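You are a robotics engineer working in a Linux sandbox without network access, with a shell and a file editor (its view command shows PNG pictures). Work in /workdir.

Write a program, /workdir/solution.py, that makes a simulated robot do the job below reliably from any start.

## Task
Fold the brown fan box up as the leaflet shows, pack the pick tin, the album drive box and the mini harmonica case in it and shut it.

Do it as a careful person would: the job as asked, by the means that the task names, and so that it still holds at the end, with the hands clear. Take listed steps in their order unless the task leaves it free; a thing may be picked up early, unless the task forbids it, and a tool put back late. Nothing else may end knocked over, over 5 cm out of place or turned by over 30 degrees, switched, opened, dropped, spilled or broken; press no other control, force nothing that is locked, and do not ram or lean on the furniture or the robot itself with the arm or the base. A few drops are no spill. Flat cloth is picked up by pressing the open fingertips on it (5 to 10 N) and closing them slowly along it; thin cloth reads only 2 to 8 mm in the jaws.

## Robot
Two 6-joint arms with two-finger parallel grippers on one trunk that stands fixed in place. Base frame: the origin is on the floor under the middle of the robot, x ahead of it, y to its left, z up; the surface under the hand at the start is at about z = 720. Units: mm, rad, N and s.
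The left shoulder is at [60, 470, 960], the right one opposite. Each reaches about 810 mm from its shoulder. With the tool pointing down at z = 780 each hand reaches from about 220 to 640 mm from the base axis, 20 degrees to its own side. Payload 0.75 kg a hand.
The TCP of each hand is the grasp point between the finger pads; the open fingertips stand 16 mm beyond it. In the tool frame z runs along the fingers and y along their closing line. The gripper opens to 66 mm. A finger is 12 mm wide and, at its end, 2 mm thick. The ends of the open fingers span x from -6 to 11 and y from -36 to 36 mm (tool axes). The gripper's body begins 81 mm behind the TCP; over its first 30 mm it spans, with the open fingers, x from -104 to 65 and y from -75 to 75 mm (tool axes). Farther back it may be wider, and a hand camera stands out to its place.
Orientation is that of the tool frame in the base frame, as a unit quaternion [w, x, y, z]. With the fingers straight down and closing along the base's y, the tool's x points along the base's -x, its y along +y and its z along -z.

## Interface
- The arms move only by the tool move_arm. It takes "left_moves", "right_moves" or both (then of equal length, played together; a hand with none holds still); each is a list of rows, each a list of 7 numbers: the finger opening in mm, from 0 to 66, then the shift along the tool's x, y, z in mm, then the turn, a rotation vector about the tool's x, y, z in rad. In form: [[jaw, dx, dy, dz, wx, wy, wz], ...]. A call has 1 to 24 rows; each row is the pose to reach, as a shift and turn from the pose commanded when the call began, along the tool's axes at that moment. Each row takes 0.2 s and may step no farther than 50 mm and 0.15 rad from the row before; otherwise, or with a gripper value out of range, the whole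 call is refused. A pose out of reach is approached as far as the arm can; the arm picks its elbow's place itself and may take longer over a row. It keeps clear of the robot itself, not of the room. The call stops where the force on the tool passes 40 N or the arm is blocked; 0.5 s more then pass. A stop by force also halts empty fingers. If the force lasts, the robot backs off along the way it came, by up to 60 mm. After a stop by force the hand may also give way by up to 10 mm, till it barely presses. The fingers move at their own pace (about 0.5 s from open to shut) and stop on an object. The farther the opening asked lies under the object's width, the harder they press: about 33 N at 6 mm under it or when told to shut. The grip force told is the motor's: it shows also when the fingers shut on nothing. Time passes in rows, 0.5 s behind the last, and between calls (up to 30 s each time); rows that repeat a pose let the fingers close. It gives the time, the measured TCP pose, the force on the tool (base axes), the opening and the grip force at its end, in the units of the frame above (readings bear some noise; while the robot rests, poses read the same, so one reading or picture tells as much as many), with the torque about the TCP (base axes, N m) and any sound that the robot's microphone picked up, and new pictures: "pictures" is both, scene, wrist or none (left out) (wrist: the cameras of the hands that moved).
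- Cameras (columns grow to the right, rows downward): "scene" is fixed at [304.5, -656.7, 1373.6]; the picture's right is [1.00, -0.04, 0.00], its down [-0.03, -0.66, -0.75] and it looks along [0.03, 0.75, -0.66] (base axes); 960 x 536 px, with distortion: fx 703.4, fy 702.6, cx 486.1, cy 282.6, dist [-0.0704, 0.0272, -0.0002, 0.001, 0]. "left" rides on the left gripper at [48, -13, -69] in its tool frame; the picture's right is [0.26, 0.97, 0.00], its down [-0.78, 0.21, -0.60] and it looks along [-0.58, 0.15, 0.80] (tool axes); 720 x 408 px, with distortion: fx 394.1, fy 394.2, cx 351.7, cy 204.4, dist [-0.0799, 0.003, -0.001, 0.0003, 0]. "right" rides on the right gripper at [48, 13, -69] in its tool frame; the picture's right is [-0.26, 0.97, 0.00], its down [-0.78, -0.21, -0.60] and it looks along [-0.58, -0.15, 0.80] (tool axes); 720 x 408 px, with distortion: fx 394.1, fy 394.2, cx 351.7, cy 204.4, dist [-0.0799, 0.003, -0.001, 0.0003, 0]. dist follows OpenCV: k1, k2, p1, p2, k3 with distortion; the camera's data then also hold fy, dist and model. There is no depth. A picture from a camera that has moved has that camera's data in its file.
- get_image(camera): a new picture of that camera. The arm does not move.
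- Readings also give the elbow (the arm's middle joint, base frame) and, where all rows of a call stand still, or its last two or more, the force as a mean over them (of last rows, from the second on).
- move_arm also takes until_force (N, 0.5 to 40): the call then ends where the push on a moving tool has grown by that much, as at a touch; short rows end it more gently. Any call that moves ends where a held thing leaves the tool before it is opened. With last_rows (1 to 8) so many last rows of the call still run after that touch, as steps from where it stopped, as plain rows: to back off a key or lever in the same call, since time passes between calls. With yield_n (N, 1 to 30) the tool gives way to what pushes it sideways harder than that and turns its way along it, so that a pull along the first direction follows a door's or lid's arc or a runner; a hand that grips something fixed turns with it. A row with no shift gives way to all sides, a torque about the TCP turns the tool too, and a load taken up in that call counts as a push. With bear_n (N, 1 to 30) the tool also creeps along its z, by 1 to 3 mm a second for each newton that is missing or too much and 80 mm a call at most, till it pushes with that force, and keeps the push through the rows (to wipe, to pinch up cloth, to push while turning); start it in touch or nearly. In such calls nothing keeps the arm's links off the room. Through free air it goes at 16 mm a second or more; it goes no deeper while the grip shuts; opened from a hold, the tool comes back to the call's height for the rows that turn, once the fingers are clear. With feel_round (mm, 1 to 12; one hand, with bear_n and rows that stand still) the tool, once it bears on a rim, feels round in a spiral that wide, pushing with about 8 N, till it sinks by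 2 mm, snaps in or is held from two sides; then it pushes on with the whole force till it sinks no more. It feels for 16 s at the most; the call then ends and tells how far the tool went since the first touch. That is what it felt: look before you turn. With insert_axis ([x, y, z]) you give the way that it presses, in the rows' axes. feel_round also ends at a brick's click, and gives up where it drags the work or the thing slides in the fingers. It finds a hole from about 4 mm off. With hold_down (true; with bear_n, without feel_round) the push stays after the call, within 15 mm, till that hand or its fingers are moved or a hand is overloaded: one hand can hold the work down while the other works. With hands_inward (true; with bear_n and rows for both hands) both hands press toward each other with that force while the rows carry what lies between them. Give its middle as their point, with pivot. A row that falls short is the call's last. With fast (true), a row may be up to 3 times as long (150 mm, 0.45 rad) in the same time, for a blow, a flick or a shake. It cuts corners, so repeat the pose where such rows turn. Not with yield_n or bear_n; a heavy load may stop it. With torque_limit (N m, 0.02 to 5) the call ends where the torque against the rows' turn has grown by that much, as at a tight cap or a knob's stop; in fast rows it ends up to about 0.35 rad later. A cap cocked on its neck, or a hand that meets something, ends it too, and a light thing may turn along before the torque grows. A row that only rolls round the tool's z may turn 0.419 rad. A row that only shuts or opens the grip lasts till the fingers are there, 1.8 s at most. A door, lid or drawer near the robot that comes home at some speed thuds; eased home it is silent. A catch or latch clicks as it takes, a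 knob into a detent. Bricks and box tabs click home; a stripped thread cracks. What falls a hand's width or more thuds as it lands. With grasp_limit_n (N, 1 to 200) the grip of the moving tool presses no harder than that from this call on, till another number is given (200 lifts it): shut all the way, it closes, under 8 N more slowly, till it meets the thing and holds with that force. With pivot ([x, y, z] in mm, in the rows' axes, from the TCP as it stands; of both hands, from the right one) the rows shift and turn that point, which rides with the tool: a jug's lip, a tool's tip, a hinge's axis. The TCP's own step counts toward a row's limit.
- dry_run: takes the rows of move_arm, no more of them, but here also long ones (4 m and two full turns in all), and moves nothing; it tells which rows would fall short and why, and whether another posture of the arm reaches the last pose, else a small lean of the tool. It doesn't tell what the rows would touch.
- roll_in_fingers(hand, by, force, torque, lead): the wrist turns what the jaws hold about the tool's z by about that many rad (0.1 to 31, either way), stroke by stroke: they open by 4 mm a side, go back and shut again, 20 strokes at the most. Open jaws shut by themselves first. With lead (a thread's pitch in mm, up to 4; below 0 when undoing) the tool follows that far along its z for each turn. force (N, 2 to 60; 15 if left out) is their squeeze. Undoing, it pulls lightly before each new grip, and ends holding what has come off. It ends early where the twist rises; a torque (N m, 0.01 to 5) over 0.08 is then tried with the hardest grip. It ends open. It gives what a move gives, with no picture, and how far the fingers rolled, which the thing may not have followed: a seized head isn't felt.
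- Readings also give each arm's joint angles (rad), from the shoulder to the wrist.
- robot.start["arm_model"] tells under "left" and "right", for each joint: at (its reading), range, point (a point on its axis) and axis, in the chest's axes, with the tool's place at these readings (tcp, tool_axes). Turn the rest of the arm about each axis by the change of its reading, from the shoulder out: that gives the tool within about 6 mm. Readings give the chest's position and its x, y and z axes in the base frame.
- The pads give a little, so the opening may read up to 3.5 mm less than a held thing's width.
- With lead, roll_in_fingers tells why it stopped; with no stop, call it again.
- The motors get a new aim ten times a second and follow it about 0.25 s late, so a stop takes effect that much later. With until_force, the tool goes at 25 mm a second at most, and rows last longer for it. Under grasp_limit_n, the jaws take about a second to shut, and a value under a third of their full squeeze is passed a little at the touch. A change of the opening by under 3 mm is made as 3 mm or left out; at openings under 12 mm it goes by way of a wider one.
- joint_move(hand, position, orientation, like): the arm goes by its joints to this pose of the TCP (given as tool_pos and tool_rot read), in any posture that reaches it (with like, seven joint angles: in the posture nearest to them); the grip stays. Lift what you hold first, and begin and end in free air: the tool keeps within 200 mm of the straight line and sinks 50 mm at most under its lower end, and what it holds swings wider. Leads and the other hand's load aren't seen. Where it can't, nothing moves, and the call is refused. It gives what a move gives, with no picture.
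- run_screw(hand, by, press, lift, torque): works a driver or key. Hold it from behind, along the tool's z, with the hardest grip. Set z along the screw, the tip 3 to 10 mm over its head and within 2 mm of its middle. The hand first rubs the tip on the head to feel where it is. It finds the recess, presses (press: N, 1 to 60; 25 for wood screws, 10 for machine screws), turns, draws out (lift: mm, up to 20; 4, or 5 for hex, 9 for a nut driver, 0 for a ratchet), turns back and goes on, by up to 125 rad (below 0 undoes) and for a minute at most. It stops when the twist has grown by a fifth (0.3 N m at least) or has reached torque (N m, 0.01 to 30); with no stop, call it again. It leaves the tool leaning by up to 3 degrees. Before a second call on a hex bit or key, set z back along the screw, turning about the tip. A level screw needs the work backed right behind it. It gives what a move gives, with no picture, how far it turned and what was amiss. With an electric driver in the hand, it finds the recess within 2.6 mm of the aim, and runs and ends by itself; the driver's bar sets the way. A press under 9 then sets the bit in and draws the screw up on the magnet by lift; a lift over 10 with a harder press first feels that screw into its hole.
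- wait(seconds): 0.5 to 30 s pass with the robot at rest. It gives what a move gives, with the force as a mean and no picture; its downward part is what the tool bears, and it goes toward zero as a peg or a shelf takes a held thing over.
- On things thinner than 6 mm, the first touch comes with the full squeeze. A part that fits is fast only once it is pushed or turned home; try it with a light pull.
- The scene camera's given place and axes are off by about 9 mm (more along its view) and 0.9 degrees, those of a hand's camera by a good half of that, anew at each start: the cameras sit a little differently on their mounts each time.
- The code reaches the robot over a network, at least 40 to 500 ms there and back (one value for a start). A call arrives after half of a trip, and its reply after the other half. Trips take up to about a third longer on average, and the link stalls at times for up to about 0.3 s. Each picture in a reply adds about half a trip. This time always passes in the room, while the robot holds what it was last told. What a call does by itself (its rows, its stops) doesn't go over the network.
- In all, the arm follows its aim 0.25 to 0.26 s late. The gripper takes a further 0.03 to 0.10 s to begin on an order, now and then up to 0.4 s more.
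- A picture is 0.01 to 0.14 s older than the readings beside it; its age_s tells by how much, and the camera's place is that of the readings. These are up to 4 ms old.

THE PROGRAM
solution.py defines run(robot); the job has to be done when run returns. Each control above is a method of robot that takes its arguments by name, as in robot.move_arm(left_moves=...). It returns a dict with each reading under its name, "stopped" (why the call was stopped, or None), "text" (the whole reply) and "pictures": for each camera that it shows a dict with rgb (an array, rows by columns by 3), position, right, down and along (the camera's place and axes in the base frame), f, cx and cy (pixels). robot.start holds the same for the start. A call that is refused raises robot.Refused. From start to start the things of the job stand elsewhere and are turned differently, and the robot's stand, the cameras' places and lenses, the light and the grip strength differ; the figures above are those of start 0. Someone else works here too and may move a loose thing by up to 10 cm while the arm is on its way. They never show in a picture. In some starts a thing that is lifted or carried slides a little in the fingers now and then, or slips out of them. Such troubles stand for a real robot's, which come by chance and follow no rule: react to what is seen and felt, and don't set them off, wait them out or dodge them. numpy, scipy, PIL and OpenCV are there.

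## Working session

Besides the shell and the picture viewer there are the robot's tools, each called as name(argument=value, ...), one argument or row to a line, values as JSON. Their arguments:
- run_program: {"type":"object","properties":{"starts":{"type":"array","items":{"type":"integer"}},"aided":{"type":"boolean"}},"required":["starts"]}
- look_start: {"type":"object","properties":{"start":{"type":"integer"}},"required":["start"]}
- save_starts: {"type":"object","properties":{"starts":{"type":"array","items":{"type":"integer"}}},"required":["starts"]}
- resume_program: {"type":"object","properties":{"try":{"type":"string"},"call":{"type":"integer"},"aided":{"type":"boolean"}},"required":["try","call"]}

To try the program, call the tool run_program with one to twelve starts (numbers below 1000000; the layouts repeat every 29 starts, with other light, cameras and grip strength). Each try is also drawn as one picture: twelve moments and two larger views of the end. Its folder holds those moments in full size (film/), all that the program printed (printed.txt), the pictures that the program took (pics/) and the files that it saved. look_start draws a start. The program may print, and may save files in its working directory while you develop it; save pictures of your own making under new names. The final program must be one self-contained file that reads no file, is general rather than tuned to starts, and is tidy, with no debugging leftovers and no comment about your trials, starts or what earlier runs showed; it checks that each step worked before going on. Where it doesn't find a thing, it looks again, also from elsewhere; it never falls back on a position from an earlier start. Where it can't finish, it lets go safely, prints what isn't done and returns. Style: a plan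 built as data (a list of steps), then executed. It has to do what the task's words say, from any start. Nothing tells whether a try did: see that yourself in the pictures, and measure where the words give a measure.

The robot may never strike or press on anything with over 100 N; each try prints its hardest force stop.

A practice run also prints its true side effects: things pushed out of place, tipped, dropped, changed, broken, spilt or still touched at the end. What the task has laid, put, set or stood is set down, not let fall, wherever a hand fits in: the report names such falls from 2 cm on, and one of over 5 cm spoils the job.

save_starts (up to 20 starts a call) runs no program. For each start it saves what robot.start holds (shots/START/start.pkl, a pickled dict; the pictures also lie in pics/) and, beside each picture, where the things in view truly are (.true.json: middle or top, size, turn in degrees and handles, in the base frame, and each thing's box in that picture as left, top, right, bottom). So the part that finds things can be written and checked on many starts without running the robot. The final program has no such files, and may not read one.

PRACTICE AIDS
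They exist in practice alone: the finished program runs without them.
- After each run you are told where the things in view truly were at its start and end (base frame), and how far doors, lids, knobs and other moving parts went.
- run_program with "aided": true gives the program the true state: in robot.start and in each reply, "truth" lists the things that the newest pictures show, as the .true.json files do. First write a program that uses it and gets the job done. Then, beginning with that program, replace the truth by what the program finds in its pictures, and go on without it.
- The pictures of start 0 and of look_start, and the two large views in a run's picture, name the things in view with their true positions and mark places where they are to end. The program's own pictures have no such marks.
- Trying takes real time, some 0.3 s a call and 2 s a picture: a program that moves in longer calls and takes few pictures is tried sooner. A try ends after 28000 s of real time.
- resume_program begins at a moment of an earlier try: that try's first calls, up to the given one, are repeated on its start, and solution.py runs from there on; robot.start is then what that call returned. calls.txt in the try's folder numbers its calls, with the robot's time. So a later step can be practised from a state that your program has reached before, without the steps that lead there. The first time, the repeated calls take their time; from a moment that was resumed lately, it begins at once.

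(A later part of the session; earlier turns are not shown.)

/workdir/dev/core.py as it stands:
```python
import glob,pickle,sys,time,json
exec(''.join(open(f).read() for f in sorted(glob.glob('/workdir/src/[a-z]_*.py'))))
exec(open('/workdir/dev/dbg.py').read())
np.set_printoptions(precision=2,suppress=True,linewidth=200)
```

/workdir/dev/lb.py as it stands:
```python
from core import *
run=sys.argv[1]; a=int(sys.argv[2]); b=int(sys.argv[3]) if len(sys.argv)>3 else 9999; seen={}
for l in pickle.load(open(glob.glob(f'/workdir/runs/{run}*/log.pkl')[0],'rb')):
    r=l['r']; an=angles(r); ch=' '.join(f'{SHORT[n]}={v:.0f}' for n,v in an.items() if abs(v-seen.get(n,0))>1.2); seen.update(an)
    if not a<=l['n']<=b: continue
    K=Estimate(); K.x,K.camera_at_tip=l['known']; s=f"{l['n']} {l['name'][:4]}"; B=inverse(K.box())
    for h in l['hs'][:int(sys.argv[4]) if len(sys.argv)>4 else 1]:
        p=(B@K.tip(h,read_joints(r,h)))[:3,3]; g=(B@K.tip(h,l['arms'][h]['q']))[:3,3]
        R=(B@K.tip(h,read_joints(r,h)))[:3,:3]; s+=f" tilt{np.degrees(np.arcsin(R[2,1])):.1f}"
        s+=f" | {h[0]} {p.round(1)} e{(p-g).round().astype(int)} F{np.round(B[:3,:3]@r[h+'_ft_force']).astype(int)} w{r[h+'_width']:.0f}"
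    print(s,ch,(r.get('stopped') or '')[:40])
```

```bash
cd /workdir/dev; awk '/== w\+/,/gave/' ../runs/084_start44/full.txt | cut -c1-130 | head -24; python lb.py 084_start44 294 312 2 | cut -c1-170
```

```text
== w+ @ 228
   see l264/0/3   off[3.9 0.1] 0.5
   see l117/0/2   off[1.6 0.7] 0.6
248 l [ 44 181  27] e[-32 -17  -9] F[ 7 -5 -5] w66 | w+=13 
252 l [ 56 194  29] e[-21  -4  -7] F[12 -3 -5] w66 | w+=83 box[ 7 -3] 2 
253 l [ 97 199  20] e[0 1 1] F[-7  3  3] w66 | w+=40 box[ 7 -3] 2 
255 l [ 81 198   7] e[-9  0  0] F[5 4 9] w66 | w+=43 box[13 -4] 2 
256 l [ 52 196  21] e[-23  -2 -15] F[ 17  -5 -12] w66 | w+=74 lid=8 box[23  3] 7 tilt 1 
257 l [ 94 198  20] e[-1  0  1] F[-8  4  3] w66 | w+=40 lid=0 box[23  0] 8 
259 l [ 40 197  34] e[-7 -1 -2] F[11 -4 -6] w66 | w+=101 box[25  2] 9 
260 l [ 22 195  27] e[-5 -3  1] F[ 6 -3  2] w66 | w+=138 box[25  2] 9 
261 l [  7 195  13] e[-16  -3  -9] F[ 5 -1  6] w66 | w+=172 box[25  2] 9 
269 l [ 70 198  56] e[-1  0 -1] F[-8  4  2] w66 | w+=103 box[25  2] 9 
   see l21/43/4 NO 
   see l94/0/1   off[2.  1.6] 0.8
   see l107/0/0   off[2.1 1.3] 0.7
== w- @ 274
279 r [  2 -67  27] e[ 2 -2  0] F[3 2 6] w9 | inner=93 box[-2 -2] -0 tilt 1 
   see l254/0/2   off[ 4.5 -0.9] 0.5
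   see l109/0/1   off[2.1 1.6] 0.7
294 l [-51 212  37] e[28 14  3] F[-2  0 -4] w66 | w-=1 box[-15  -5] -5 
297 l [-83 204   4] e[ 6  6 -1] F[-16   4  16] w66 | w-=-0 box[-21  -5] -7 
   see l28/14/5 NO 
   see l72/0/1   off[0.8 1.6] 0.3 w-=69±23(0)
294 move tilt-7.6 | l [-50.9 211.9  36.7] e[28 14  3] F[-2  0 -4] w66 tilt28.5 | r [-20.6 132.   -0.2] e[-8 -5 -4] F[ 3 -7 18] w0  
295 move tilt-4.7 | l [-100.6  199.7   14.4] e[-2  2 -2] F[1 0 0] w66 tilt28.6 | r [-20.2 133.4   0.4] e[-8 -3 -4] F[-6 -9 22] w0  
296 move tilt-5.1 | l [-94.2 198.6   4.3] e[-1  1  0] F[-2  5 12] w66 tilt28.6 | r [-20.  133.2   0.3] e[-8 -3 -4] F[-6 -7 20] w0  
297 move tilt-5.5 | l [-83.2 203.9   4. ] e[ 6  6 -1] F[-16   4  16] w66 tilt28.5 | r [-21.2 133.    0.1] e[-9 -3 -4] F[ 5 -8 20] w0 w-=-0 
298 move tilt-7.6 | l [-47.5 212.1  36.2] e[27 14  2] F[-1  0 -4] w66 tilt28.4 | r [-21.3 132.6  -0.2] e[-9 -4 -4] F[ 8 -1 22] w0  
299 move tilt-4.5 | l [-96.3 200.2  14.1] e[-1  2 -3] F[1 0 1] w66 tilt28.9 | r [-20.6 135.1   0.4] e[-8 -1 -4] F[-1 -3 23] w0  
300 move tilt-4.3 | l [-94.7 199.    3.4] e[-1  1 -1] F[-2  3 10] w66 tilt28.9 | r [-20.5 135.    0.2] e[-8 -1 -4] F[-2 -4 23] w0  
301 move tilt-5.4 | l [-81.5 203.4   4.1] e[ 8  5 -1] F[-14   4  14] w66 tilt28.7 | r [-20.4 134.8   0.6] e[-8 -2 -3] F[ 8 -2 18] w0  
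302 move tilt-7.5 | l [-47.5 211.3  36.6] e[27 13  3] F[-1 -1 -5] w66 tilt28.6 | r [-21.  134.3   0.3] e[-9 -2 -4] F[ 4 -6 18] w0  
303 move tilt-4.7 | l [-95.1 198.7  16.1] e[ 0  1 -1] F[2 0 2] w66 tilt28.7 | r [-21.  134.6  -0.5] e[-9 -2 -4] F[-5 -8 22] w0  
304 move tilt-4.7 | l [-94.1 198.2   5.3] e[-1  0 -1] F[-2  3  4] w66 tilt28.7 | r [-21.  134.6  -0.5] e[-9 -2 -4] F[-5 -7 22] w0  
305 move tilt-6.5 | l [-33.5 204.8  33.9] e[13  7  1] F[-4  4  2] w66 tilt28.8 | r [-21.3 134.8   0.1] e[-9 -2 -4] F[ 2 -2 19] w0  
306 move tilt-5.5 | l [-18.7 205.2  20.3] e[ 8  7 -4] F[-5  2  3] w66 tilt28.9 | r [-21.4 134.2  -0.4] e[-9 -2 -4] F[ 6  5 18] w0  
307 move tilt-4.8 | l [-16.2 208.7   7.1] e[ 5 11 -9] F[-4  3  4] w66 tilt28.9 | r [-21.4 134.8   0.2] e[-9 -2 -4] F[ 1 -4 16] w0  
308 move tilt-6.5 | l [ -6.6 213.6  22.9] e[20 16 -2] F[ 5 -5 -6] w66 tilt28.8 | r [-21.9 134.2  -0.6] e[-10  -2  -5] F[ 8  2 16] w0  
309 move tilt-4.8 | l [-20.2 210.4   6.2] e[ 4 12 -8] F[-3  6  9] w66 tilt28.8 | r [-21.9 134.5  -0.1] e[-10  -2  -4] F[ 1 -3 19] w0  
310 move tilt-6.4 | l [ -7.8 213.3  22.5] e[20 15 -1] F[ 4 -3 -4] w66 tilt28.5 | r [-22.8 133.5  -0.7] e[-11  -3  -5] F[ 2 -6 18] w0  
311 move tilt-4.8 | l [-21.9 208.7   6. ] e[ 4 11 -8] F[-2  3  7] w66 tilt28.6 | r [-22.9 133.5  -1.1] e[-11  -3  -5] F[ 1 -4 21] w0  
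312 move tilt-6.4 | l [ -9.3 212.8  20.9] e[19 15 -2] F[ 6 -3 -6] w66 tilt28.4 | r [-22.7 133.8  -0. ] e[-11  -3  -4] F[  0 -10  20] w0  
```

```bash
cd /workdir && wc -l src/*.py && cat src/a_geom.py src/b_box.py
```

```text
  147 src/a_geom.py
  102 src/b_box.py
  394 src/c_vis.py
  160 src/d_move.py
  770 src/e_job.py
   48 src/z_plan.py
 1621 total
import contextlib
import functools
import re
from collections import namedtuple

import cv2
import numpy as np
from scipy.spatial.transform import Rotation

HANDS = ("left", "right")
SIDE = {"left": -1, "right": 1}
TABLE = 720.0
EX, EY, EZ = np.eye(3)


class Failed(Exception):
    """A step could not be done."""


# ---------------------------------------------------------------- geometry

def vec(*v):
    return np.array(v, float)


def unit(v):
    return np.asarray(v, float) / np.linalg.norm(v)


def sind(a):
    return np.sin(np.radians(a))


def cosd(a):
    return np.cos(np.radians(a))


def wrapped(angle):
    return (angle + np.pi) % (2 * np.pi) - np.pi


def turn(rotvec):
    return cv2.Rodrigues(np.asarray(rotvec, float))[0]


def turn_of(R):
    return Rotation.from_matrix(R).as_rotvec()


def rot_y(a):
    c, s = np.cos(a), np.sin(a)
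    return np.array([[c, 0, s], [0, 1, 0], [-s, 0, c]])


def rot_z(a):
    c, s = np.cos(a), np.sin(a)
    return np.array([[c, -s, 0], [s, c, 0], [0, 0, 1]])


def pose(R=np.eye(3), p=(0, 0, 0)):
    T = np.eye(4)
    T[:3, :3], T[:3, 3] = R, p
    return T


def inverse(T):
    return pose(T[:3, :3].T, -T[:3, :3].T @ T[:3, 3])


def apply(T, points):
    return np.asarray(points, float) @ T[:3, :3].T + T[:3, 3]


def nudge(x):
    """The pose for a small turn x[:3] and shift x[3:]."""
    return pose(turn(x[:3]), x[3:6])


def about(point, axis, degrees):
    R = turn(unit(axis) * np.radians(degrees))
    return pose(R, point - R @ point)


def aim(z, y):
    """Tool axes with the fingers along z, closing as nearly along y as can be."""
    z = unit(z)
    y = unit(np.asarray(y, float) - z * (z @ y))
    return np.c_[np.cross(y, z), y, z]


def between(A, B, u):
    R = A[:3, :3] @ turn(turn_of(A[:3, :3].T @ B[:3, :3]) * u)
    return pose(R, A[:3, 3] + (B[:3, 3] - A[:3, 3]) * u)


# -------------------------------------------------------------- kinematics

UPPER_ARM = vec(59.55, 0, 300)
FOREARM = 300.0
HAND = 199.7
REACH = 597.0
Q_LOW = vec(-3.0, -1.78, 0.06, -3.0, -1.8, -3.0)
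Q_HIGH = vec(3.0, 1.2, 3.08, 3.0, 2.16, 3.0)
TIP = vec(5.5, 0, 16)


def shoulder(hand):
    return vec(60, -470 * SIDE[hand], 960)


def chain(hand, q):
    """The TCP's pose, and each joint's axis and a point on it."""
    s, S = SIDE[hand], shoulder(hand)
    R1 = rot_z(s * q[0])
    R2 = R1 @ rot_y(q[1])
    R3 = R2 @ rot_y(q[2])
    R4 = R3 @ rot_z(s * q[3])
    R = R4 @ rot_y(q[4]) @ rot_z(s * q[5])
    E = S + R2 @ UPPER_ARM
    W = E + R3[:, 2] * FOREARM
    axes = np.array([s * EZ, R1[:, 1], R1[:, 1], s * R3[:, 2], R4[:, 1], s * R[:, 2]])
    return pose(R, W + R[:, 2] * HAND), axes, np.array([S, S, E, W, W, W])


def joints_for(hand, T, reach=REACH):
    """Elbow-up joint angles for a TCP pose; None where it is out of reach."""
    s = SIDE[hand]
    d = T[:3, 3] - T[:3, 2] * HAND - shoulder(hand)
    far, upper = np.linalg.norm(d), np.linalg.norm(UPPER_ARM)
    if not 170 < far < reach:
        return None
    heading, slope = np.arctan2(d[1], d[0]), np.arccos(d[2] / far)
    a = np.arccos((upper ** 2 + far ** 2 - FOREARM ** 2) / (2 * upper * far))
    b = np.arccos((FOREARM ** 2 + far ** 2 - upper ** 2) / (2 * FOREARM * far))
    q2 = slope - a - np.arctan2(UPPER_ARM[0], UPPER_ARM[2])
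    M = (rot_z(heading) @ rot_y(slope + b)).T @ T[:3, :3]
    q = vec(s * heading, q2, slope + b - q2, s * np.arctan2(M[1, 2], M[0, 2]),
            np.arccos(np.clip(M[2, 2], -1, 1)), s * np.arctan2(M[2, 1], -M[2, 0]))
    if abs(q[3]) > 2.2 or abs(q[5]) > 2.9 and q[4] < 0.25:
        q[3:] = wrapped(q[3] + np.pi), -q[4], wrapped(q[5] + np.pi)
    return q if np.all(q > Q_LOW) and np.all(q < Q_HIGH) else None


def read_joints(reply, hand):
    return np.array(reply[hand + "_joint angles"], float)[[0, 1, 3, 4, 5, 6]]


# ----------------------------------------------------------------- the box
# Box frame: origin on the table under the middle of the floor, x to the box's right,
# y toward the lid, z up. Panels are given as they lie in the flat blank.

CARD = 2.2
FLUTES = {"side": 9.65, "front ear": 7.6, "back ear": 7.6}      # mm from dash to dash on the cut edge
BLANK_MIDDLE = vec(0, 56, 0)


def mirrored(half):
    return half + [(-x, y) for x, y in half[::-1]]


def panel_table():
    """name: (parent, point on the crease, the crease's axis, outline)."""
    table = {
        "floor": (None, None, None, mirrored([(86.5, -69), (86.5, 69)])),
        "front": ("floor", (0, -69), -EX, mirrored([(87.2, -117), (87.2, -69)])),
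        "top": ("front", (0, -117), -EX, mirrored([(83.4, -124), (83.4, -117)])),
        "inner": ("top", (0, -124), -EX, mirrored(
            [(29.5, -168.5), (31, -171.3), (63, -171.3), (64.3, -168.5), (81.2, -168.5), (83.4, -124)])),
        "back": ("floor", (0, 69), EX, mirrored([(86, 69), (86, 117)])),
        "lid": ("back", (0, 117), EX, mirrored([(82, 117), (82, 122.3), (83, 239.1), (83, 245.4)])),
        "flap": ("lid", (0, 245.4), EX, mirrored([(77.4, 245.4), (66, 285)])),
    }
    pairs = {
        "side": ("floor", (86.5, 0), -EY, [(86.5, -65.7), (134.5, -65.7), (134.5, 65.7), (86.5, 65.7)]),
        "front ear": ("side", (0, -65.7), -EX,
                      [(89.4, -124.3), (123.1, -124.3), (133, -104.3), (133, -65.7), (89.4, -65.7)]),
        "back ear": ("side", (0, 65.7), EX, [(89.4, 65.7), (133, 65.7), (133, 100.5), (123, 120), (89.4, 120)]),
        "wing": ("lid", (82, 0), -EY, [(82, 122.3), (90, 124.3), (98, 129.7), (106, 138.6), (114, 150.6),
                                       (122.5, 166.3), (122.5, 223.1), (83, 239.1)]),
    }
    for s, mark in ((1, "+"), (-1, "-")):
        for name, (parent, (x, y), axis, outline) in pairs.items():
            table[name + mark] = (parent + mark if parent in pairs else parent, (s * x, y),
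                                  axis * (1, s, 1), [(s * x, y) for x, y in outline[::s]])
    return table


PANELS = panel_table()
CREASES = [name for name in PANELS if name != "floor"]


def panel_poses(angles):
    """Where each panel is in the box frame, for the creases' angles in degrees."""
    poses = {"floor": np.eye(4)}
    for name, angle in zip(CREASES, angles):
        parent, point, axis, _ = PANELS[name]
        poses[name] = poses[parent] @ about(vec(*point, CARD / 2), axis, angle)
    return np.array(list(poses.values()))


def placed(poses, panels, points):
    """Points of the flat blank, each moved with its panel."""
    return np.einsum("nij,nj->ni", poses[panels, :3, :3], points) + poses[panels, :3, 3]


def edge_samples(step=3.0):
    """Points along the panels' outlines: panel, place and outward normal."""
    out = []
    for index, (*_, outline) in enumerate(PANELS.values()):
        corners = np.array(outline, float)
        for a, b in zip(corners, np.roll(corners, -1, 0)):
            length = np.linalg.norm(b - a)
            d, count = (b - a) / length, int((length - 3) / step)
            out += [(index, *(a + d * u), 0, d[1], -d[0], 0) for u in 1.5 + (length - 3) * (np.arange(count) + 0.5) / max(count, 1)]
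    out = np.array(out)
    return out[:, 0].astype(int), out[:, 1:4], out[:, 4:]


def face_samples(step=19.0):
    """Points spread over the panels: panel and place."""
    grid = [(x, y) for x in np.arange(-6.5, 7) * step for y in np.arange(-162, 285, step)]
    out = np.array([(index, x, y, CARD) for index, (*_, outline) in enumerate(PANELS.values()) for x, y in grid
                    if cv2.pointPolygonTest(np.array(outline, np.float32), (x, y), False) > 0])
    return out[:, 0].astype(int), out[:, 1:]


def fluted_edge(crease):
    """Points along a panel's outermost edge, where the flutes show as dark dashes; in three lines side by side."""
    corners = np.array(PANELS[crease][3])
    (x, first), (_, last) = corners[np.abs(corners[:, 0]) == np.abs(corners[:, 0]).max()]
    return np.array([[(x, y, z) for y in np.arange(min(first, last), max(first, last))] for z in (0.4, 1.6, 2.8)])


def inland(points):
    """How far inside the flat blank's outline these points lie; below zero outside it."""
    mask = np.zeros((800, 800), np.uint8)
    for *_, outline in PANELS.values():
        cv2.fillPoly(mask, [np.round(outline).astype(np.int32) + 400], 1)
    for x in (-64, 30):
        mask[334:340, x + 400:x + 435] = 0
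    columns, rows = np.moveaxis(np.clip(np.round(points[..., :2]).astype(int) + 400, 0, 799), -1, 0)
    return (cv2.distanceTransform(mask, cv2.DIST_L2, 5) - cv2.distanceTransform(1 - mask, cv2.DIST_L2, 5))[rows, columns]


EDGE_PANEL, EDGE_POINT, EDGE_NORMAL = edge_samples()
FACE_PANEL, FACE_POINT = face_samples()
SLABS = [np.array([(x, y, z) for x, y in outline for z in (0, CARD)]) for *_, outline in PANELS.values()]
```

```bash
cd /workdir && cat src/c_vis.py
```

```text
# ------------------------------------------------------------------ vision

MOUNT = {"left": pose(turn([-0.5431, -0.4181, 1.2643]), [48.3, -12.9, -69.2]),
         "right": pose(turn([-0.4483, -0.5825, 1.7589]), [48.3, 12.9, -69.2])}


class Picture:
    """A picture with its lens, and the joint readings that go with it."""

    def __init__(self, reply, camera):
        data = reply["pictures"][camera]
        self.camera, self.rgb = camera, np.asarray(data["rgb"])
        self.focal = vec(data["f"], data.get("fy", data["f"]))
        self.centre = vec(data["cx"], data["cy"])
        self.dist = np.asarray(data.get("dist", np.zeros(5)), float)
        u, _, v = np.linalg.svd(np.c_[data["right"], data["down"], data["along"]])
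        self.stated = pose(u @ v, data["position"])
        self.q = read_joints(reply, camera) if camera in HANDS else None
        self.width = reply[camera + "_width"] if camera in HANDS else None
        self.smooth = balanced(cv2.GaussianBlur(self.rgb.astype(np.float32), (0, 0), 0.7))
        self.signs = is_card(self.smooth).astype(np.float32) - is_table(self.smooth)

    def project(self, points):
        """Pixels of points in the camera's frame; those far outside the view land outside the picture."""
        z = np.maximum(points[..., 2], 1e-3)
        x, y = np.clip(points[..., 0] / z, -1.5, 1.5), np.clip(points[..., 1] / z, -1.0, 1.0)
        k1, k2, p1, p2, k3 = self.dist
        r = x * x + y * y
        return np.stack([x * k + 2 * p1 * x * y + p2 * (r + 2 * x * x),
                         y * k + p1 * (r + 2 * y * y) + 2 * p2 * x * y], -1) * self.focal + self.centre

    def sample(self, uv, image=None):
        uv = uv.astype(np.float32)
        return cv2.remap(self.smooth if image is None else image, uv[..., 0], uv[..., 1], cv2.INTER_LINEAR,
                         borderMode=cv2.BORDER_CONSTANT, borderValue=(np.nan,) * 4)

    def covered(self, poses):
        """A mask of what the panels cover, given their poses in the camera's frame."""
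        mask = np.zeros(self.signs.shape, np.float32)
        for T, slab in zip(poses, SLABS):
            corners = apply(T, slab)
            uv = self.project(np.r_[corners, (corners + np.roll(corners, 2, 0)) / 2])
            cv2.fillConvexPoly(mask, cv2.convexHull(np.round(uv * 8).astype(np.int32)), 1.0, shift=3)
        return mask

    def silhouette(self, poses, wanted):
        """The wanted panels' edge samples on the box's silhouette: panels, points, pixels and outward normals."""
        R = poses[EDGE_PANEL, :3, :3]
        under, outward = placed(poses, EDGE_PANEL, EDGE_POINT), np.einsum("nij,nj->ni", R, EDGE_NORMAL)
        uv, n = self.normals(under, np.cross(outward, R[:, :, 2]), outward)
        over = self.project(under + R[:, :, 2] * CARD)
        top = (((over - uv) * n).sum(1) > 0)[:, None]
        uv = np.where(top, over, uv)
        free = (self.sample(uv[:, None] + n[:, None] * vec(2.5, 6)[:, None], self.covered(poses)) < 0.5).all(1)
        free &= wanted[EDGE_PANEL]
        return EDGE_PANEL[free], (EDGE_POINT + top * EZ * CARD)[free], uv[free], n[free]

    def dashes(self, lines, period):
        """How strongly the flutes show along the best of these lines, whose points are 1 mm apart."""
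        red = np.nan_to_num(self.sample(self.project(lines))[..., 0])
        wave = np.exp(2j * np.pi * np.arange(red.shape[1]) / period)
        level = cv2.blur(red, (round(period), 1))
        return (np.abs(((red - level) / np.maximum(level, 50)) @ wave) ** 2).max() / len(wave)

    def normals(self, points, along, outward):
        """Pixels of edge points and the edges' outward normals there; all given in the camera's frame."""
        uv = self.project(points)
        t = self.project(points + along * 0.5) - uv
        n = np.c_[t[:, 1], -t[:, 0]] / (np.linalg.norm(t, axis=1)[:, None] + 1e-9)
        return uv, n * np.sign(((self.project(points + outward * 0.5) - uv) * n).sum(1))[:, None]

    def find_edges(self, uv, n, span, score):
        """The best edge within span pixels along each normal. score rates the colour profiles:
        it is given a function that tells the colours so many pixels outside the candidate."""
        margin = 18
        s = np.arange(-2 * span - margin, 2 * span + margin + 1) * 0.5
        profile = self.sample(uv[:, None] + n[:, None] * s[None, :, None])
        index = np.arange(margin, len(s) - margin)
        strength, valid = score(lambda px: profile[:, index + int(2 * px)])
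        strength = np.nan_to_num(strength)
        rating = np.where(valid, strength, 0) * (1 - 0.3 * (s[index] / span) ** 2)
        best, rows = rating.argmax(1), np.arange(len(uv))
        found = (rating[rows, best] > 10) & (best > 0) & (best < len(index) - 1)
        best = np.clip(best, 1, len(index) - 2)
        a, b, c = (strength[rows, best + k] for k in (-1, 0, 1))
        fine = np.clip(0.5 * (a - c) / np.minimum(a - 2 * b + c, -1e-6), -1, 1)
        return found, uv + n * (s[index][best] + 0.5 * fine)[:, None]


def redness(rgb):
    return np.log((rgb[..., 0] + 4) / (rgb[..., 1] + 4))


def yellowness(rgb):
    return np.log((rgb[..., 1] + 4) / (rgb[..., 2] + 4))


def balanced(rgb):
    """A picture without its camera's colour cast, going by the green of the table."""
    green = rgb[(yellowness(rgb) - redness(rgb) > 0.18) & (redness(rgb) < -0.03) & (yellowness(rgb) > 0) & (rgb[..., 1] > 50)]
    if len(green) < 3000:
        return rgb
    table = np.median(green, 0)
    return rgb * np.exp(np.clip([-0.17 - redness(table), 0, yellowness(table) - 0.15], -0.12, 0.12)).astype(np.float32)


def is_card(rgb):
    return (redness(rgb) > 0.08) & (rgb[..., 0] > 50) & (np.abs(yellowness(rgb) - 0.3) < 0.2)


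def is_table(rgb):
    return (redness(rgb) < -0.08) & (rgb[..., 1] > 36) & (yellowness(rgb) > 0)


def is_yellow(rgb):
    return (rgb[..., 0] > 70) & (redness(rgb) > 0) & (yellowness(rgb) > 0.48)


def is_white(rgb, least):
    return (rgb.min(-1) > least) & (yellowness(rgb) < 0.17) & (np.abs(redness(rgb) - 0.02) < 0.1)


def is_blue(rgb):
    return (rgb[..., 2] > 55) & (yellowness(rgb) < -0.13) & (redness(rgb) < -0.06)


ITEMS = {"pick tin": (60, 42, 17), "album drive box": (75, 36, 18), "mini harmonica case": (80, 30, 21)}  # yellow, white, blue
Item = namedtuple("Item", "pose length width height")


def card_to_table(at):
    inside = np.any([is_card(at(-px)) for px in (2, 4, 6)], 0)
    outside = np.any([is_table(at(px)) for px in (2, 4, 6)], 0)
    return 100 * (redness(at(-1)) - redness(at(1))), inside & outside


def finger_to_card(at):
    return at(1)[..., 0] - at(-1)[..., 0], is_card(at(3)) & (at(-3)[..., 0] < 0.55 * at(3)[..., 0])


def robust_fit(residuals, x, information, centre, scale, steps=3):
    """Gauss-Newton steps on Cauchy-weighted residuals with a Gaussian prior. Gives x and its information."""
    delta = 1e-3 / np.sqrt(np.diag(information))
    r = residuals(x)
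    J = np.array([(residuals(x + d * e) - r) / d for d, e in zip(delta, np.eye(len(x)))]).T
    start, base = x, r
    for _ in range(steps * 3):
        r = base + J @ (x - start)
        w = 0.25 / (scale ** 2 + r ** 2)
        total = information + (J.T * w) @ J
        x = x - np.linalg.solve(total, J.T @ (w * r) + information @ (x - centre))
    return x, total


def finger_outline(width):
    """Points on the fingers' outlines near their tips, with the edges' directions and outward sides."""
    points, along, outward = [], [], []
    for s in (-1, 1):
        near, far = vec(10.5, s * width / 2, 16), vec(0.7, s * width / 2, 16)
        edges = [(far, near - far, EZ, np.linspace(0.15, 0.85, 12)),
                 (far, vec(-0.18, 0, -1), -EX, np.linspace(2, 26, 12)),
                 (near + (0, s * 1.45, 0), vec(0.23, s * 0.29, -1), vec(1, s, 0), np.linspace(3, 22, 10))]
        for origin, direction, side, steps in edges:
            points += [origin + direction * u for u in steps]
            along += [unit(direction)] * len(steps)
            outward += [side] * len(steps)
    return np.array(points), np.array(along), np.array(outward)


def fit_fingers(pictures):
    """The pose of a hand's camera in the frame of its fingertips, from pictures of the fingers over card."""
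    hand = pictures[0].camera
    x, information = np.zeros(6), np.diag(1 / vec(0.012, 0.012, 0.012, 5, 5, 5) ** 2)

    def to_camera(x):
        return inverse(MOUNT[hand] @ nudge(x))

    for span in (70, 50, 30, 16, 8, 4, 3):
        T, seen = to_camera(x), []
        for picture in pictures:
            points, along, outward = finger_outline(picture.width)
            uv, n = picture.normals(apply(T, points), along @ T[:3, :3].T, outward @ T[:3, :3].T)
            found, edge = picture.find_edges(uv, n, span, finger_to_card)
            seen.append((points[found], edge[found], n[found]))
        points, edge, n = (np.concatenate(part) for part in zip(*seen))
        if len(points) < 40:
            return None

        def residuals(x):
            return ((pictures[0].project(apply(to_camera(x), points)) - edge) * n).sum(1)

        x, _ = robust_fit(residuals, x, information, 0, span / 5)
    if np.median(np.abs(residuals(x))) > 1.2:
        return None
    return pose(p=-TIP) @ MOUNT[hand] @ nudge(x)


class Estimate:
    """What is known of the box's place and folds, the arms' joint offsets and the cameras' mounts, with its spread."""
    BOX, SCENE, FOLDS, SIZE = slice(0, 3), slice(3, 9), slice(45, 59), 59
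    ARM = {"left": slice(9, 27), "right": slice(27, 45)}
    ARM_SPREAD = [0.02, 0.025, 0.025, 0.05, 0.04, 0.04] + [0.004] * 3 + [2.5] * 3 + [0.02] * 3 + [5] * 3

    def __init__(self):
        self.x = np.zeros(self.SIZE)
        self.spread = np.diag(np.r_[40, 40, 0.2, [0.012] * 3, [7] * 3, self.ARM_SPREAD * 2, [0.05] * 14] ** 2)
        self.camera_at_tip = {hand: pose(p=-TIP) @ MOUNT[hand] for hand in HANDS}
        self.locked = set()

    def box(self, x=None):
        x = self.x if x is None else x
        return pose(rot_z(x[2]), [x[0], x[1], TABLE])

    def loosen_box(self, shift, degrees):
        """The box may have moved by so much, and what is folded may have given a little."""
        self.spread[self.BOX, self.BOX] += np.diag(vec(shift, shift, np.radians(degrees)) ** 2)
        for crease in CREASES:
            if abs(self.angle(crease)) > 1 and crease not in self.locked:
                self.expect(crease, self.angle(crease), max(self.doubt(crease), 2.5))

    def lock(self, angles):
        """These creases are now held at these angles by other panels."""
        for crease, angle in angles.items():
            self.expect(crease, angle, 0.7)
            self.locked.add(crease)

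    def expect(self, crease, angle, doubt):
        """A crease should now have that angle, give or take doubt."""
        k = self.FOLDS.start + CREASES.index(crease)
        self.spread[k], self.spread[:, k] = 0, 0
        self.x[k], self.spread[k, k] = angle, doubt ** 2

    def angle(self, crease):
        return self.x[self.FOLDS.start + CREASES.index(crease)]

    def doubt(self, crease):
        return np.sqrt(np.diag(self.spread)[self.FOLDS.start + CREASES.index(crease)])

    def sure(self, panel):
        return panel == "floor" or self.doubt(panel) < 6 and self.sure(PANELS[panel][0])

    def arm_terms(self, hand, x=None):
        a = (self.x if x is None else x)[self.ARM[hand]]
        middle = vec(380, 0, TABLE)
        return a[:6], pose(p=middle) @ nudge(a[6:12]) @ pose(p=-middle), MOUNT[hand] @ nudge(a[12:])

    def hand_camera(self, hand, q, x=None):
        offsets, base, mount = self.arm_terms(hand, x)
        return base @ chain(hand, q + offsets)[0] @ mount

    def camera(self, picture, x=None):
        if picture.camera in HANDS:
            return self.hand_camera(picture.camera, picture.q, x)
        return picture.stated @ nudge((self.x if x is None else x)[self.SCENE])

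    def tip(self, hand, q):
        return self.hand_camera(hand, q) @ inverse(self.camera_at_tip[hand])

    def joints(self, hand, tip, reach=REACH):
        offsets, base, mount = self.arm_terms(hand)
        q = joints_for(hand, inverse(base) @ tip @ self.camera_at_tip[hand] @ inverse(mount), reach)
        return None if q is None or np.any(np.abs(q - offsets)[3:] > 3.02) else q - offsets

    def search(self, pictures, reach, swing):
        """The place (x, y, yaw) at which the box covers most card and least table,
        within reach (mm) and swing (degrees) of where it is thought to be."""
        points = placed(panel_poses(self.x[self.FOLDS]), FACE_PANEL, FACE_POINT)
        views = [(picture, inverse(self.camera(picture))) for picture in pictures]

        def best(middle, reach, step, yaw):
            line = np.arange(-reach, reach + 1, step)
            grid = np.array([(middle[0] + a, middle[1] + b, TABLE) for a in line for b in line])
            world = grid[:, None] + points @ rot_z(yaw).T
            score = sum(np.nan_to_num(picture.sample(picture.project(apply(T, world)), picture.signs)).mean(1)
                        for picture, T in views)
            score -= 1e-4 * np.linalg.norm(grid[:, :2] - self.x[:2], axis=1) + 0.01 * abs(yaw - self.x[2])
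            return score.max(), *grid[score.argmax(), :2], yaw

        coarse = sorted(best(self.x, reach, 15, self.x[2] + np.radians(a)) for a in np.arange(-swing, swing + 1, 10))
        return vec(*max(best(found[1:], 20, 4, found[3] + np.radians(a))
                        for found in coarse[-1 - swing // 40:] for a in np.arange(-7.5, 8, 2.5))[1:])

    def fit(self, picture, place):
        """Fit the edges of the panels that are not in doubt, starting with the box at place. Gives the box's
        pose in the camera's frame and takes the fit in; or None where the picture does not bear it out."""
        wobble = vec(0.006, 0.006, 0.004, 0.8, 0.8, 0.8) * (1 if picture.camera in HANDS else 0.1)
        centre = np.r_[self.x, np.zeros(6)]
        information = np.diag(np.r_[np.zeros(self.SIZE), 1 / wobble ** 2])
        information[:self.SIZE, :self.SIZE] = np.linalg.inv(self.spread)
        sure = np.array([self.sure(panel) for panel in PANELS])

        def view(x):
            return inverse(self.camera(picture, x) @ nudge(x[self.SIZE:])) @ self.box(x)

        def residuals(x):
            moved = placed(view(x) @ panel_poses(x[self.FOLDS]), panels[found], points[found])
            return ((picture.project(moved) - edge[found]) * n[found]).sum(1)

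        x = np.r_[place, centre[3:]]
        for span in (24, 16, 10, 6, 4, 3):
            panels, points, uv, n = picture.silhouette(view(x) @ panel_poses(x[self.FOLDS]), sure)
            found, edge = picture.find_edges(uv, n, span, card_to_table) if len(uv) else ([], None)
            if np.sum(found) < 15:
                return None
            x, total = robust_fit(residuals, x, information, centre, span / 5)
        inside, outside = picture.sample(uv[None] + n * vec(-5, 5)[:, None, None], picture.signs)
        agree, against = (np.abs(residuals(x)) < 1.5).sum(), ((inside < -0.5) | (outside > 0.5)).sum()
        surprise = (x - centre) @ information @ (x - centre)
        self.note = f"{picture.camera[0]}{agree}/{against}/{surprise:.0f}"
        if agree < 35 or against > 0.35 * agree or surprise > 60:
            return None
        self.x, self.spread = x[:self.SIZE], np.linalg.inv(total)[:self.SIZE, :self.SIZE]
        return view(x)

    def measure(self, picture, view, crease):
        """Try a crease at all angles: its panels should cover card, not table, and show flutes at their edge."""
        k, folds = CREASES.index(crease), self.x[self.FOLDS].copy()
        angles, rating = np.arange(-70.0 * ("ear" in crease), 140, 1.5), []
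        pixel, period = (view[2, 3] / picture.focal[0]) ** 2, FLUTES.get(crease[:-1])
        for folds[k] in angles:
            poses = view @ panel_poses(folds)
            flutes = picture.dashes(apply(poses[k + 1], fluted_edge(crease)), period) if period else 0
            rating.append(np.vdot(picture.covered(poses), picture.signs - 0.05) * pixel / 60 + 4 * flutes)
        rating = np.array(rating) - 2 * np.log1p(((angles - self.angle(crease)) / self.doubt(crease)) ** 2 / 3)
        best, weights = angles[rating.argmax()], np.exp(rating - rating.max())
        doubt = np.sqrt(np.average((angles - best) ** 2, weights=weights) + 4)
        if doubt < min(12, self.doubt(crease)) or np.interp(self.angle(crease), angles, weights) < 0.02:
            self.expect(crease, best, doubt)

    def see(self, picture, reach=30, swing=0):
        """Take in a picture if it shows the box about where it is thought to be."""
        view = self.fit(picture, self.search([picture], reach, swing))
        for crease in CREASES:
            if view is not None and picture.camera in HANDS and self.doubt(crease) >= 6:
                self.measure(picture, view, crease)
        return view is not None

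    def find(self, pictures, reach, swing):
        """Search for a box that may be anywhere nearby."""
        before = self.x.copy(), self.spread.copy()
        self.x[self.BOX] = self.search(pictures, reach, swing)
        self.loosen_box(25, 8)
        if any([self.see(picture, 45, 10) for picture in pictures]):
            return True
        self.x, self.spread = before
        return False

    def top_view(self, picture, xs, ys, height=0.0, image=None):
        """A picture's colours, or an image made from it, on a level grid; rows go with x."""
        grid = np.stack(np.broadcast_arrays(xs[:, None], ys[None], TABLE + height), -1)
        return picture.sample(picture.project(apply(inverse(self.camera(picture)), grid)), image)

    def obstacles(self, pictures):
        """Points that cover all but the free table and the flat blank."""
        xs, ys = np.arange(210, 680, 3.0), np.arange(-450, 660, 3.0)
        grid = np.stack(np.broadcast_arrays(xs[:, None], ys[None], TABLE), -1)
        blank = inland(apply(inverse(self.box()), grid)) > -3
        views = [self.top_view(picture, xs, ys) for picture in pictures]
        taken = (~np.any([is_table(view) | is_card(view) & blank for view in views], 0)).astype(np.uint8)
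        return grid[taken & cv2.dilate(cv2.erode(taken, np.ones((11, 11))), np.ones((19, 19))) > 0]

    def footprints(self, picture, white):
        """The rectangles (corners x, y) on which bright or coloured things stand, each with the share that every
        item's colour has of it. A footprint is what an outline covers at the height of both its foot and its top."""
        camera, rgb = self.camera(picture)[:3, 3], picture.smooth
        xs, ys = camera[0] + np.arange(-280.0, 280), camera[1] + np.arange(-280.0, 280)
        layers = np.dstack([is_yellow(rgb), is_white(rgb, white), is_blue(rgb)]).astype(np.float32)
        solid = cv2.morphologyEx(cv2.morphologyEx(layers.max(2), cv2.MORPH_OPEN, np.ones((2, 2))), cv2.MORPH_CLOSE, np.ones((7, 7)))
        foot, top = (self.top_view(picture, xs, ys, z, solid) > 0.5 for z in (8, 22))
        colours = np.nan_to_num(self.top_view(picture, xs, ys, 22, layers))
        for outline in cv2.findContours((foot & top).astype(np.uint8), cv2.RETR_EXTERNAL, cv2.CHAIN_APPROX_SIMPLE)[0]:
            if 700 < cv2.contourArea(cv2.convexHull(outline)) < 4500:
                corners = cv2.boxPoints(cv2.minAreaRect(outline))
                inside = cv2.fillPoly(np.zeros(top.shape, np.uint8), [np.round(corners).astype(np.int32)], 1) > 0
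                yield corners[:, ::-1] + (xs[0], ys[0]), colours[inside].mean(0)

    def find_items(self, picture):
        """The items that lie in full view, flat or on their sides."""
        found = []
        for white in (90, 135, 190):
            for corners, shares in self.footprints(picture, white):
                short, long = sorted((corners[1] - corners[0], corners[2] - corners[1]), key=np.linalg.norm)
                T = pose(rot_z(np.arctan2(long[1], long[0]) % np.pi), (*corners.mean(0), TABLE + 4))
                for share, (name, (length, *across)) in zip(shares, ITEMS.items()):
                    for (width, height), rarity in ((across, 0), (across[::-1], 1)):
                        misfit = abs(np.linalg.norm(long) + 1 - length) / 5 + abs(np.linalg.norm(short) + 1 - width) / 3
                        if misfit < 3.2 and share > 0.04 and share + 0.4 * shares[1] > 0.25:
                            found.append((misfit + rarity - 3 * share, name, Item(T, length, width, height)))
        items = {}
        for _, name, item in sorted(found, key=lambda each: each[0]):
            if name not in items and all(np.linalg.norm((item.pose - other.pose)[:3, 3]) > 15 for other in items.values()):
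                items[name] = item
        return items
```

```bash
cd /workdir && cat src/d_move.py
```

```text
# ------------------------------------------------------------------ motion

STIFFNESS = vec(43, 265, 227, 78, 37, 10.4) * 1000      # N mm per rad
FRICTION = vec(0.002, 0.015, 0.007, 0.002, 0.002, 0.002)  # rad by which a moving joint trails


def sag(q):
    """How far gravity pulls each joint off its command."""
    upper, fore = np.sin(q[1] + 0.196), np.sin(q[1] + q[2])
    return vec(0, 0.015 * upper + 0.0105 * fore, 0.0088 * fore, 0, 0, 0)


def quaternion(R):
    x, y, z, w = Rotation.from_matrix(R).as_quat()
    return [float(w), float(x), float(y), float(z)]


class Way:
    """A waypoint: the fingertips' pose, the opening, the force that they are to exert, the least force
    with which they are to press on the table besides, and mm per row on the way."""

    def __init__(self, tip, jaw=None, push=(0, 0, 0), pace=25.0, press=0.0):
        self.tip, self.jaw, self.push, self.pace = tip, jaw, np.r_[push, press].astype(float), pace


class Arm:
    """One arm's commanded state."""

    def __init__(self, name, reply):
        self.name, self.jaw, self.push = name, 66.0, np.zeros(4)
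        self.restart(reply)

    def restart(self, reply):
        """The robot now aims at the pose that it reads."""
        self.command = self.command_after_stop(reply)
        self.push = np.zeros(4)
        self.q = self.loaded = read_joints(reply, self.name)
        self.drag = np.zeros(6)

    def command_after_stop(self, reply):
        """A stop makes the robot aim at the pose it had then; unless it leans on the table it has sagged since."""
        q = read_joints(reply, self.name)
        return chain(self.name, q - sag(q) * 0.6 * (self.push[3] < 5))[0]

    def find_command(self, reply):
        """Work out what the robot aims at from where the free arm has come to rest."""
        q = read_joints(reply, self.name)
        self.command = chain(self.name, q - sag(q) + FRICTION * self.drag)[0]

    def command_for(self, q, push):
        """The TCP command that brings the soft joints to q while they exert push."""
        T, axes, points = chain(self.name, q)
        loaded = q + np.cross(axes, apply(T, TIP) - points) @ (push[:3] - EZ * push[3]) / STIFFNESS
        self.drag = np.clip(self.drag + (loaded - self.loaded) / 0.003, -1, 1)
        if push[3] > 0.5:
            self.drag[1:3] = 1, 0
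        self.q, self.loaded, self.push = q, loaded, push
        return chain(self.name, loaded - sag(q) + FRICTION * self.drag)[0]


class Rig:
    """The robot, moved in true coordinates."""

    def __init__(self, robot):
        self.robot, self.reply = robot, robot.start
        self.known, self.clicks = Estimate(), 0
        self.arms = {hand: Arm(hand, robot.start) for hand in HANDS}

    def tip(self, hand):
        """Where the fingertips are."""
        return self.known.tip(hand, read_joints(self.reply, hand))

    def goal(self, hand):
        """Where the fingertips were told to be."""
        return self.known.tip(hand, self.arms[hand].q)

    def swing(self, hand, q):
        """Go by the joints, through free air."""
        arm = self.arms[hand]
        before = dict(vars(arm))
        arm.command = arm.command_for(q, np.zeros(4))
        try:
            self.reply = self.robot.joint_move(
                hand=hand, position=arm.command[:3, 3].tolist(), orientation=quaternion(arm.command[:3, :3]),
                like=np.insert(q, 2, 0).tolist())
        except self.robot.Refused as refusal:
            vars(arm).update(before)
            raise Failed(f"the {hand} arm would not go: {refusal}") from None
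        if self.reply["stopped"]:
            for each in self.arms.values():
                each.restart(self.reply)
            raise Failed(f"the {hand} arm was stopped: {self.reply['stopped']}")

    def steps(self, hand, ways):
        """Rows (joints, opening, push) along straight lines through the waypoints."""
        arm = self.arms[hand]
        at, q, jaw, push, rows = self.goal(hand), arm.q, arm.jaw, arm.push, []
        for way in ways:
            angle = np.linalg.norm(turn_of(at[:3, :3].T @ way.tip[:3, :3]))
            length = np.linalg.norm(way.tip[:3, 3] - at[:3, 3])
            count = int(max(length / way.pace, angle / min(0.13, way.pace * 0.015), 0.5) + 0.999)
            end_jaw = jaw if way.jaw is None else way.jaw
            for u in np.arange(1, count + 1) / count:
                q = self.known.joints(hand, between(at, way.tip, u))
                if q is None:
                    raise Failed(f"the {hand} hand cannot reach {np.round(way.tip[:3, 3])}")
                rows.append((q, jaw + (end_jaw - jaw) * u, push + (way.push - push) * u))
            at, jaw, push = way.tip, end_jaw, way.push
        return rows

    def play(self, rows, pictures="none", kneading=False, **options):
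        """Play rows (joints, opening, push) of one hand or both. While kneading, card may leave the grip."""
        count = max(len(r) for r in rows.values())
        queue = [{hand: (self.arms[hand].command_for(mine[i][0], mine[i][2]), mine[i][1]) if i < len(mine) else None
                  for hand, mine in rows.items()} for i in range(count)]
        while queue:
            queue = self.subdivided(queue)
            moves = {}
            for hand in rows:
                arm, back = self.arms[hand], inverse(self.arms[hand].command)
                part = [row[hand] for row in queue[:24]]
                moves[hand + "_moves"] = [[float(jaw), *(back @ T)[:3, 3].tolist(), *turn_of((back @ T)[:3, :3]).tolist()]
                                          for T, jaw in part]
                arm.command, arm.jaw = part[-1]
            try:
                self.reply = self.robot.move_arm(pictures=pictures if len(queue) <= 24 else "none", **moves, **options)
            except self.robot.Refused as refusal:
                raise Failed(f"the arm would not go: {refusal}") from None
            self.clicks += str(self.reply.get("heard")).count("click")
            trouble = self.reply["stopped"] or ("out of reach" if "out of reach" in self.reply["text"] else None)
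            done = 24
            if trouble and kneading and "left the tool" in trouble:
                done = int(re.search(r"row (\d+)", trouble).group(1))
                queue += queue[-1:] * (done == len(queue))
                for hand, arm in self.arms.items():
                    arm.command = arm.command_after_stop(self.reply)
                    if hand not in rows:
                        arm.restart(self.reply)
            elif trouble:
                for arm in self.arms.values():
                    arm.restart(self.reply)
                raise Failed(f"the arm was stopped: {trouble}")
            queue = queue[done:]

    def subdivided(self, queue):
        """The rows of commands with more between them where a step would be too long."""
        last, out = {hand: (self.arms[hand].command, self.arms[hand].jaw) for hand in queue[0]}, []
        for row in queue:
            row = {hand: entry or last[hand] for hand, entry in row.items()}
            steps = [inverse(last[hand][0]) @ T for hand, (T, _) in row.items()]
            parts = 1 + int(max(max(np.linalg.norm(d[:3, 3]) / 48, np.linalg.norm(turn_of(d[:3, :3])) / 0.145) for d in steps))
            out += [{hand: (between(last[hand][0], T, (k + 1) / parts), jaw) for hand, (T, jaw) in row.items()}
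                    for k in range(parts)]
            last = row
        return out

    def move(self, pictures="none", **ways):
        self.play({hand: self.steps(hand, mine) for hand, mine in ways.items()}, pictures)
```

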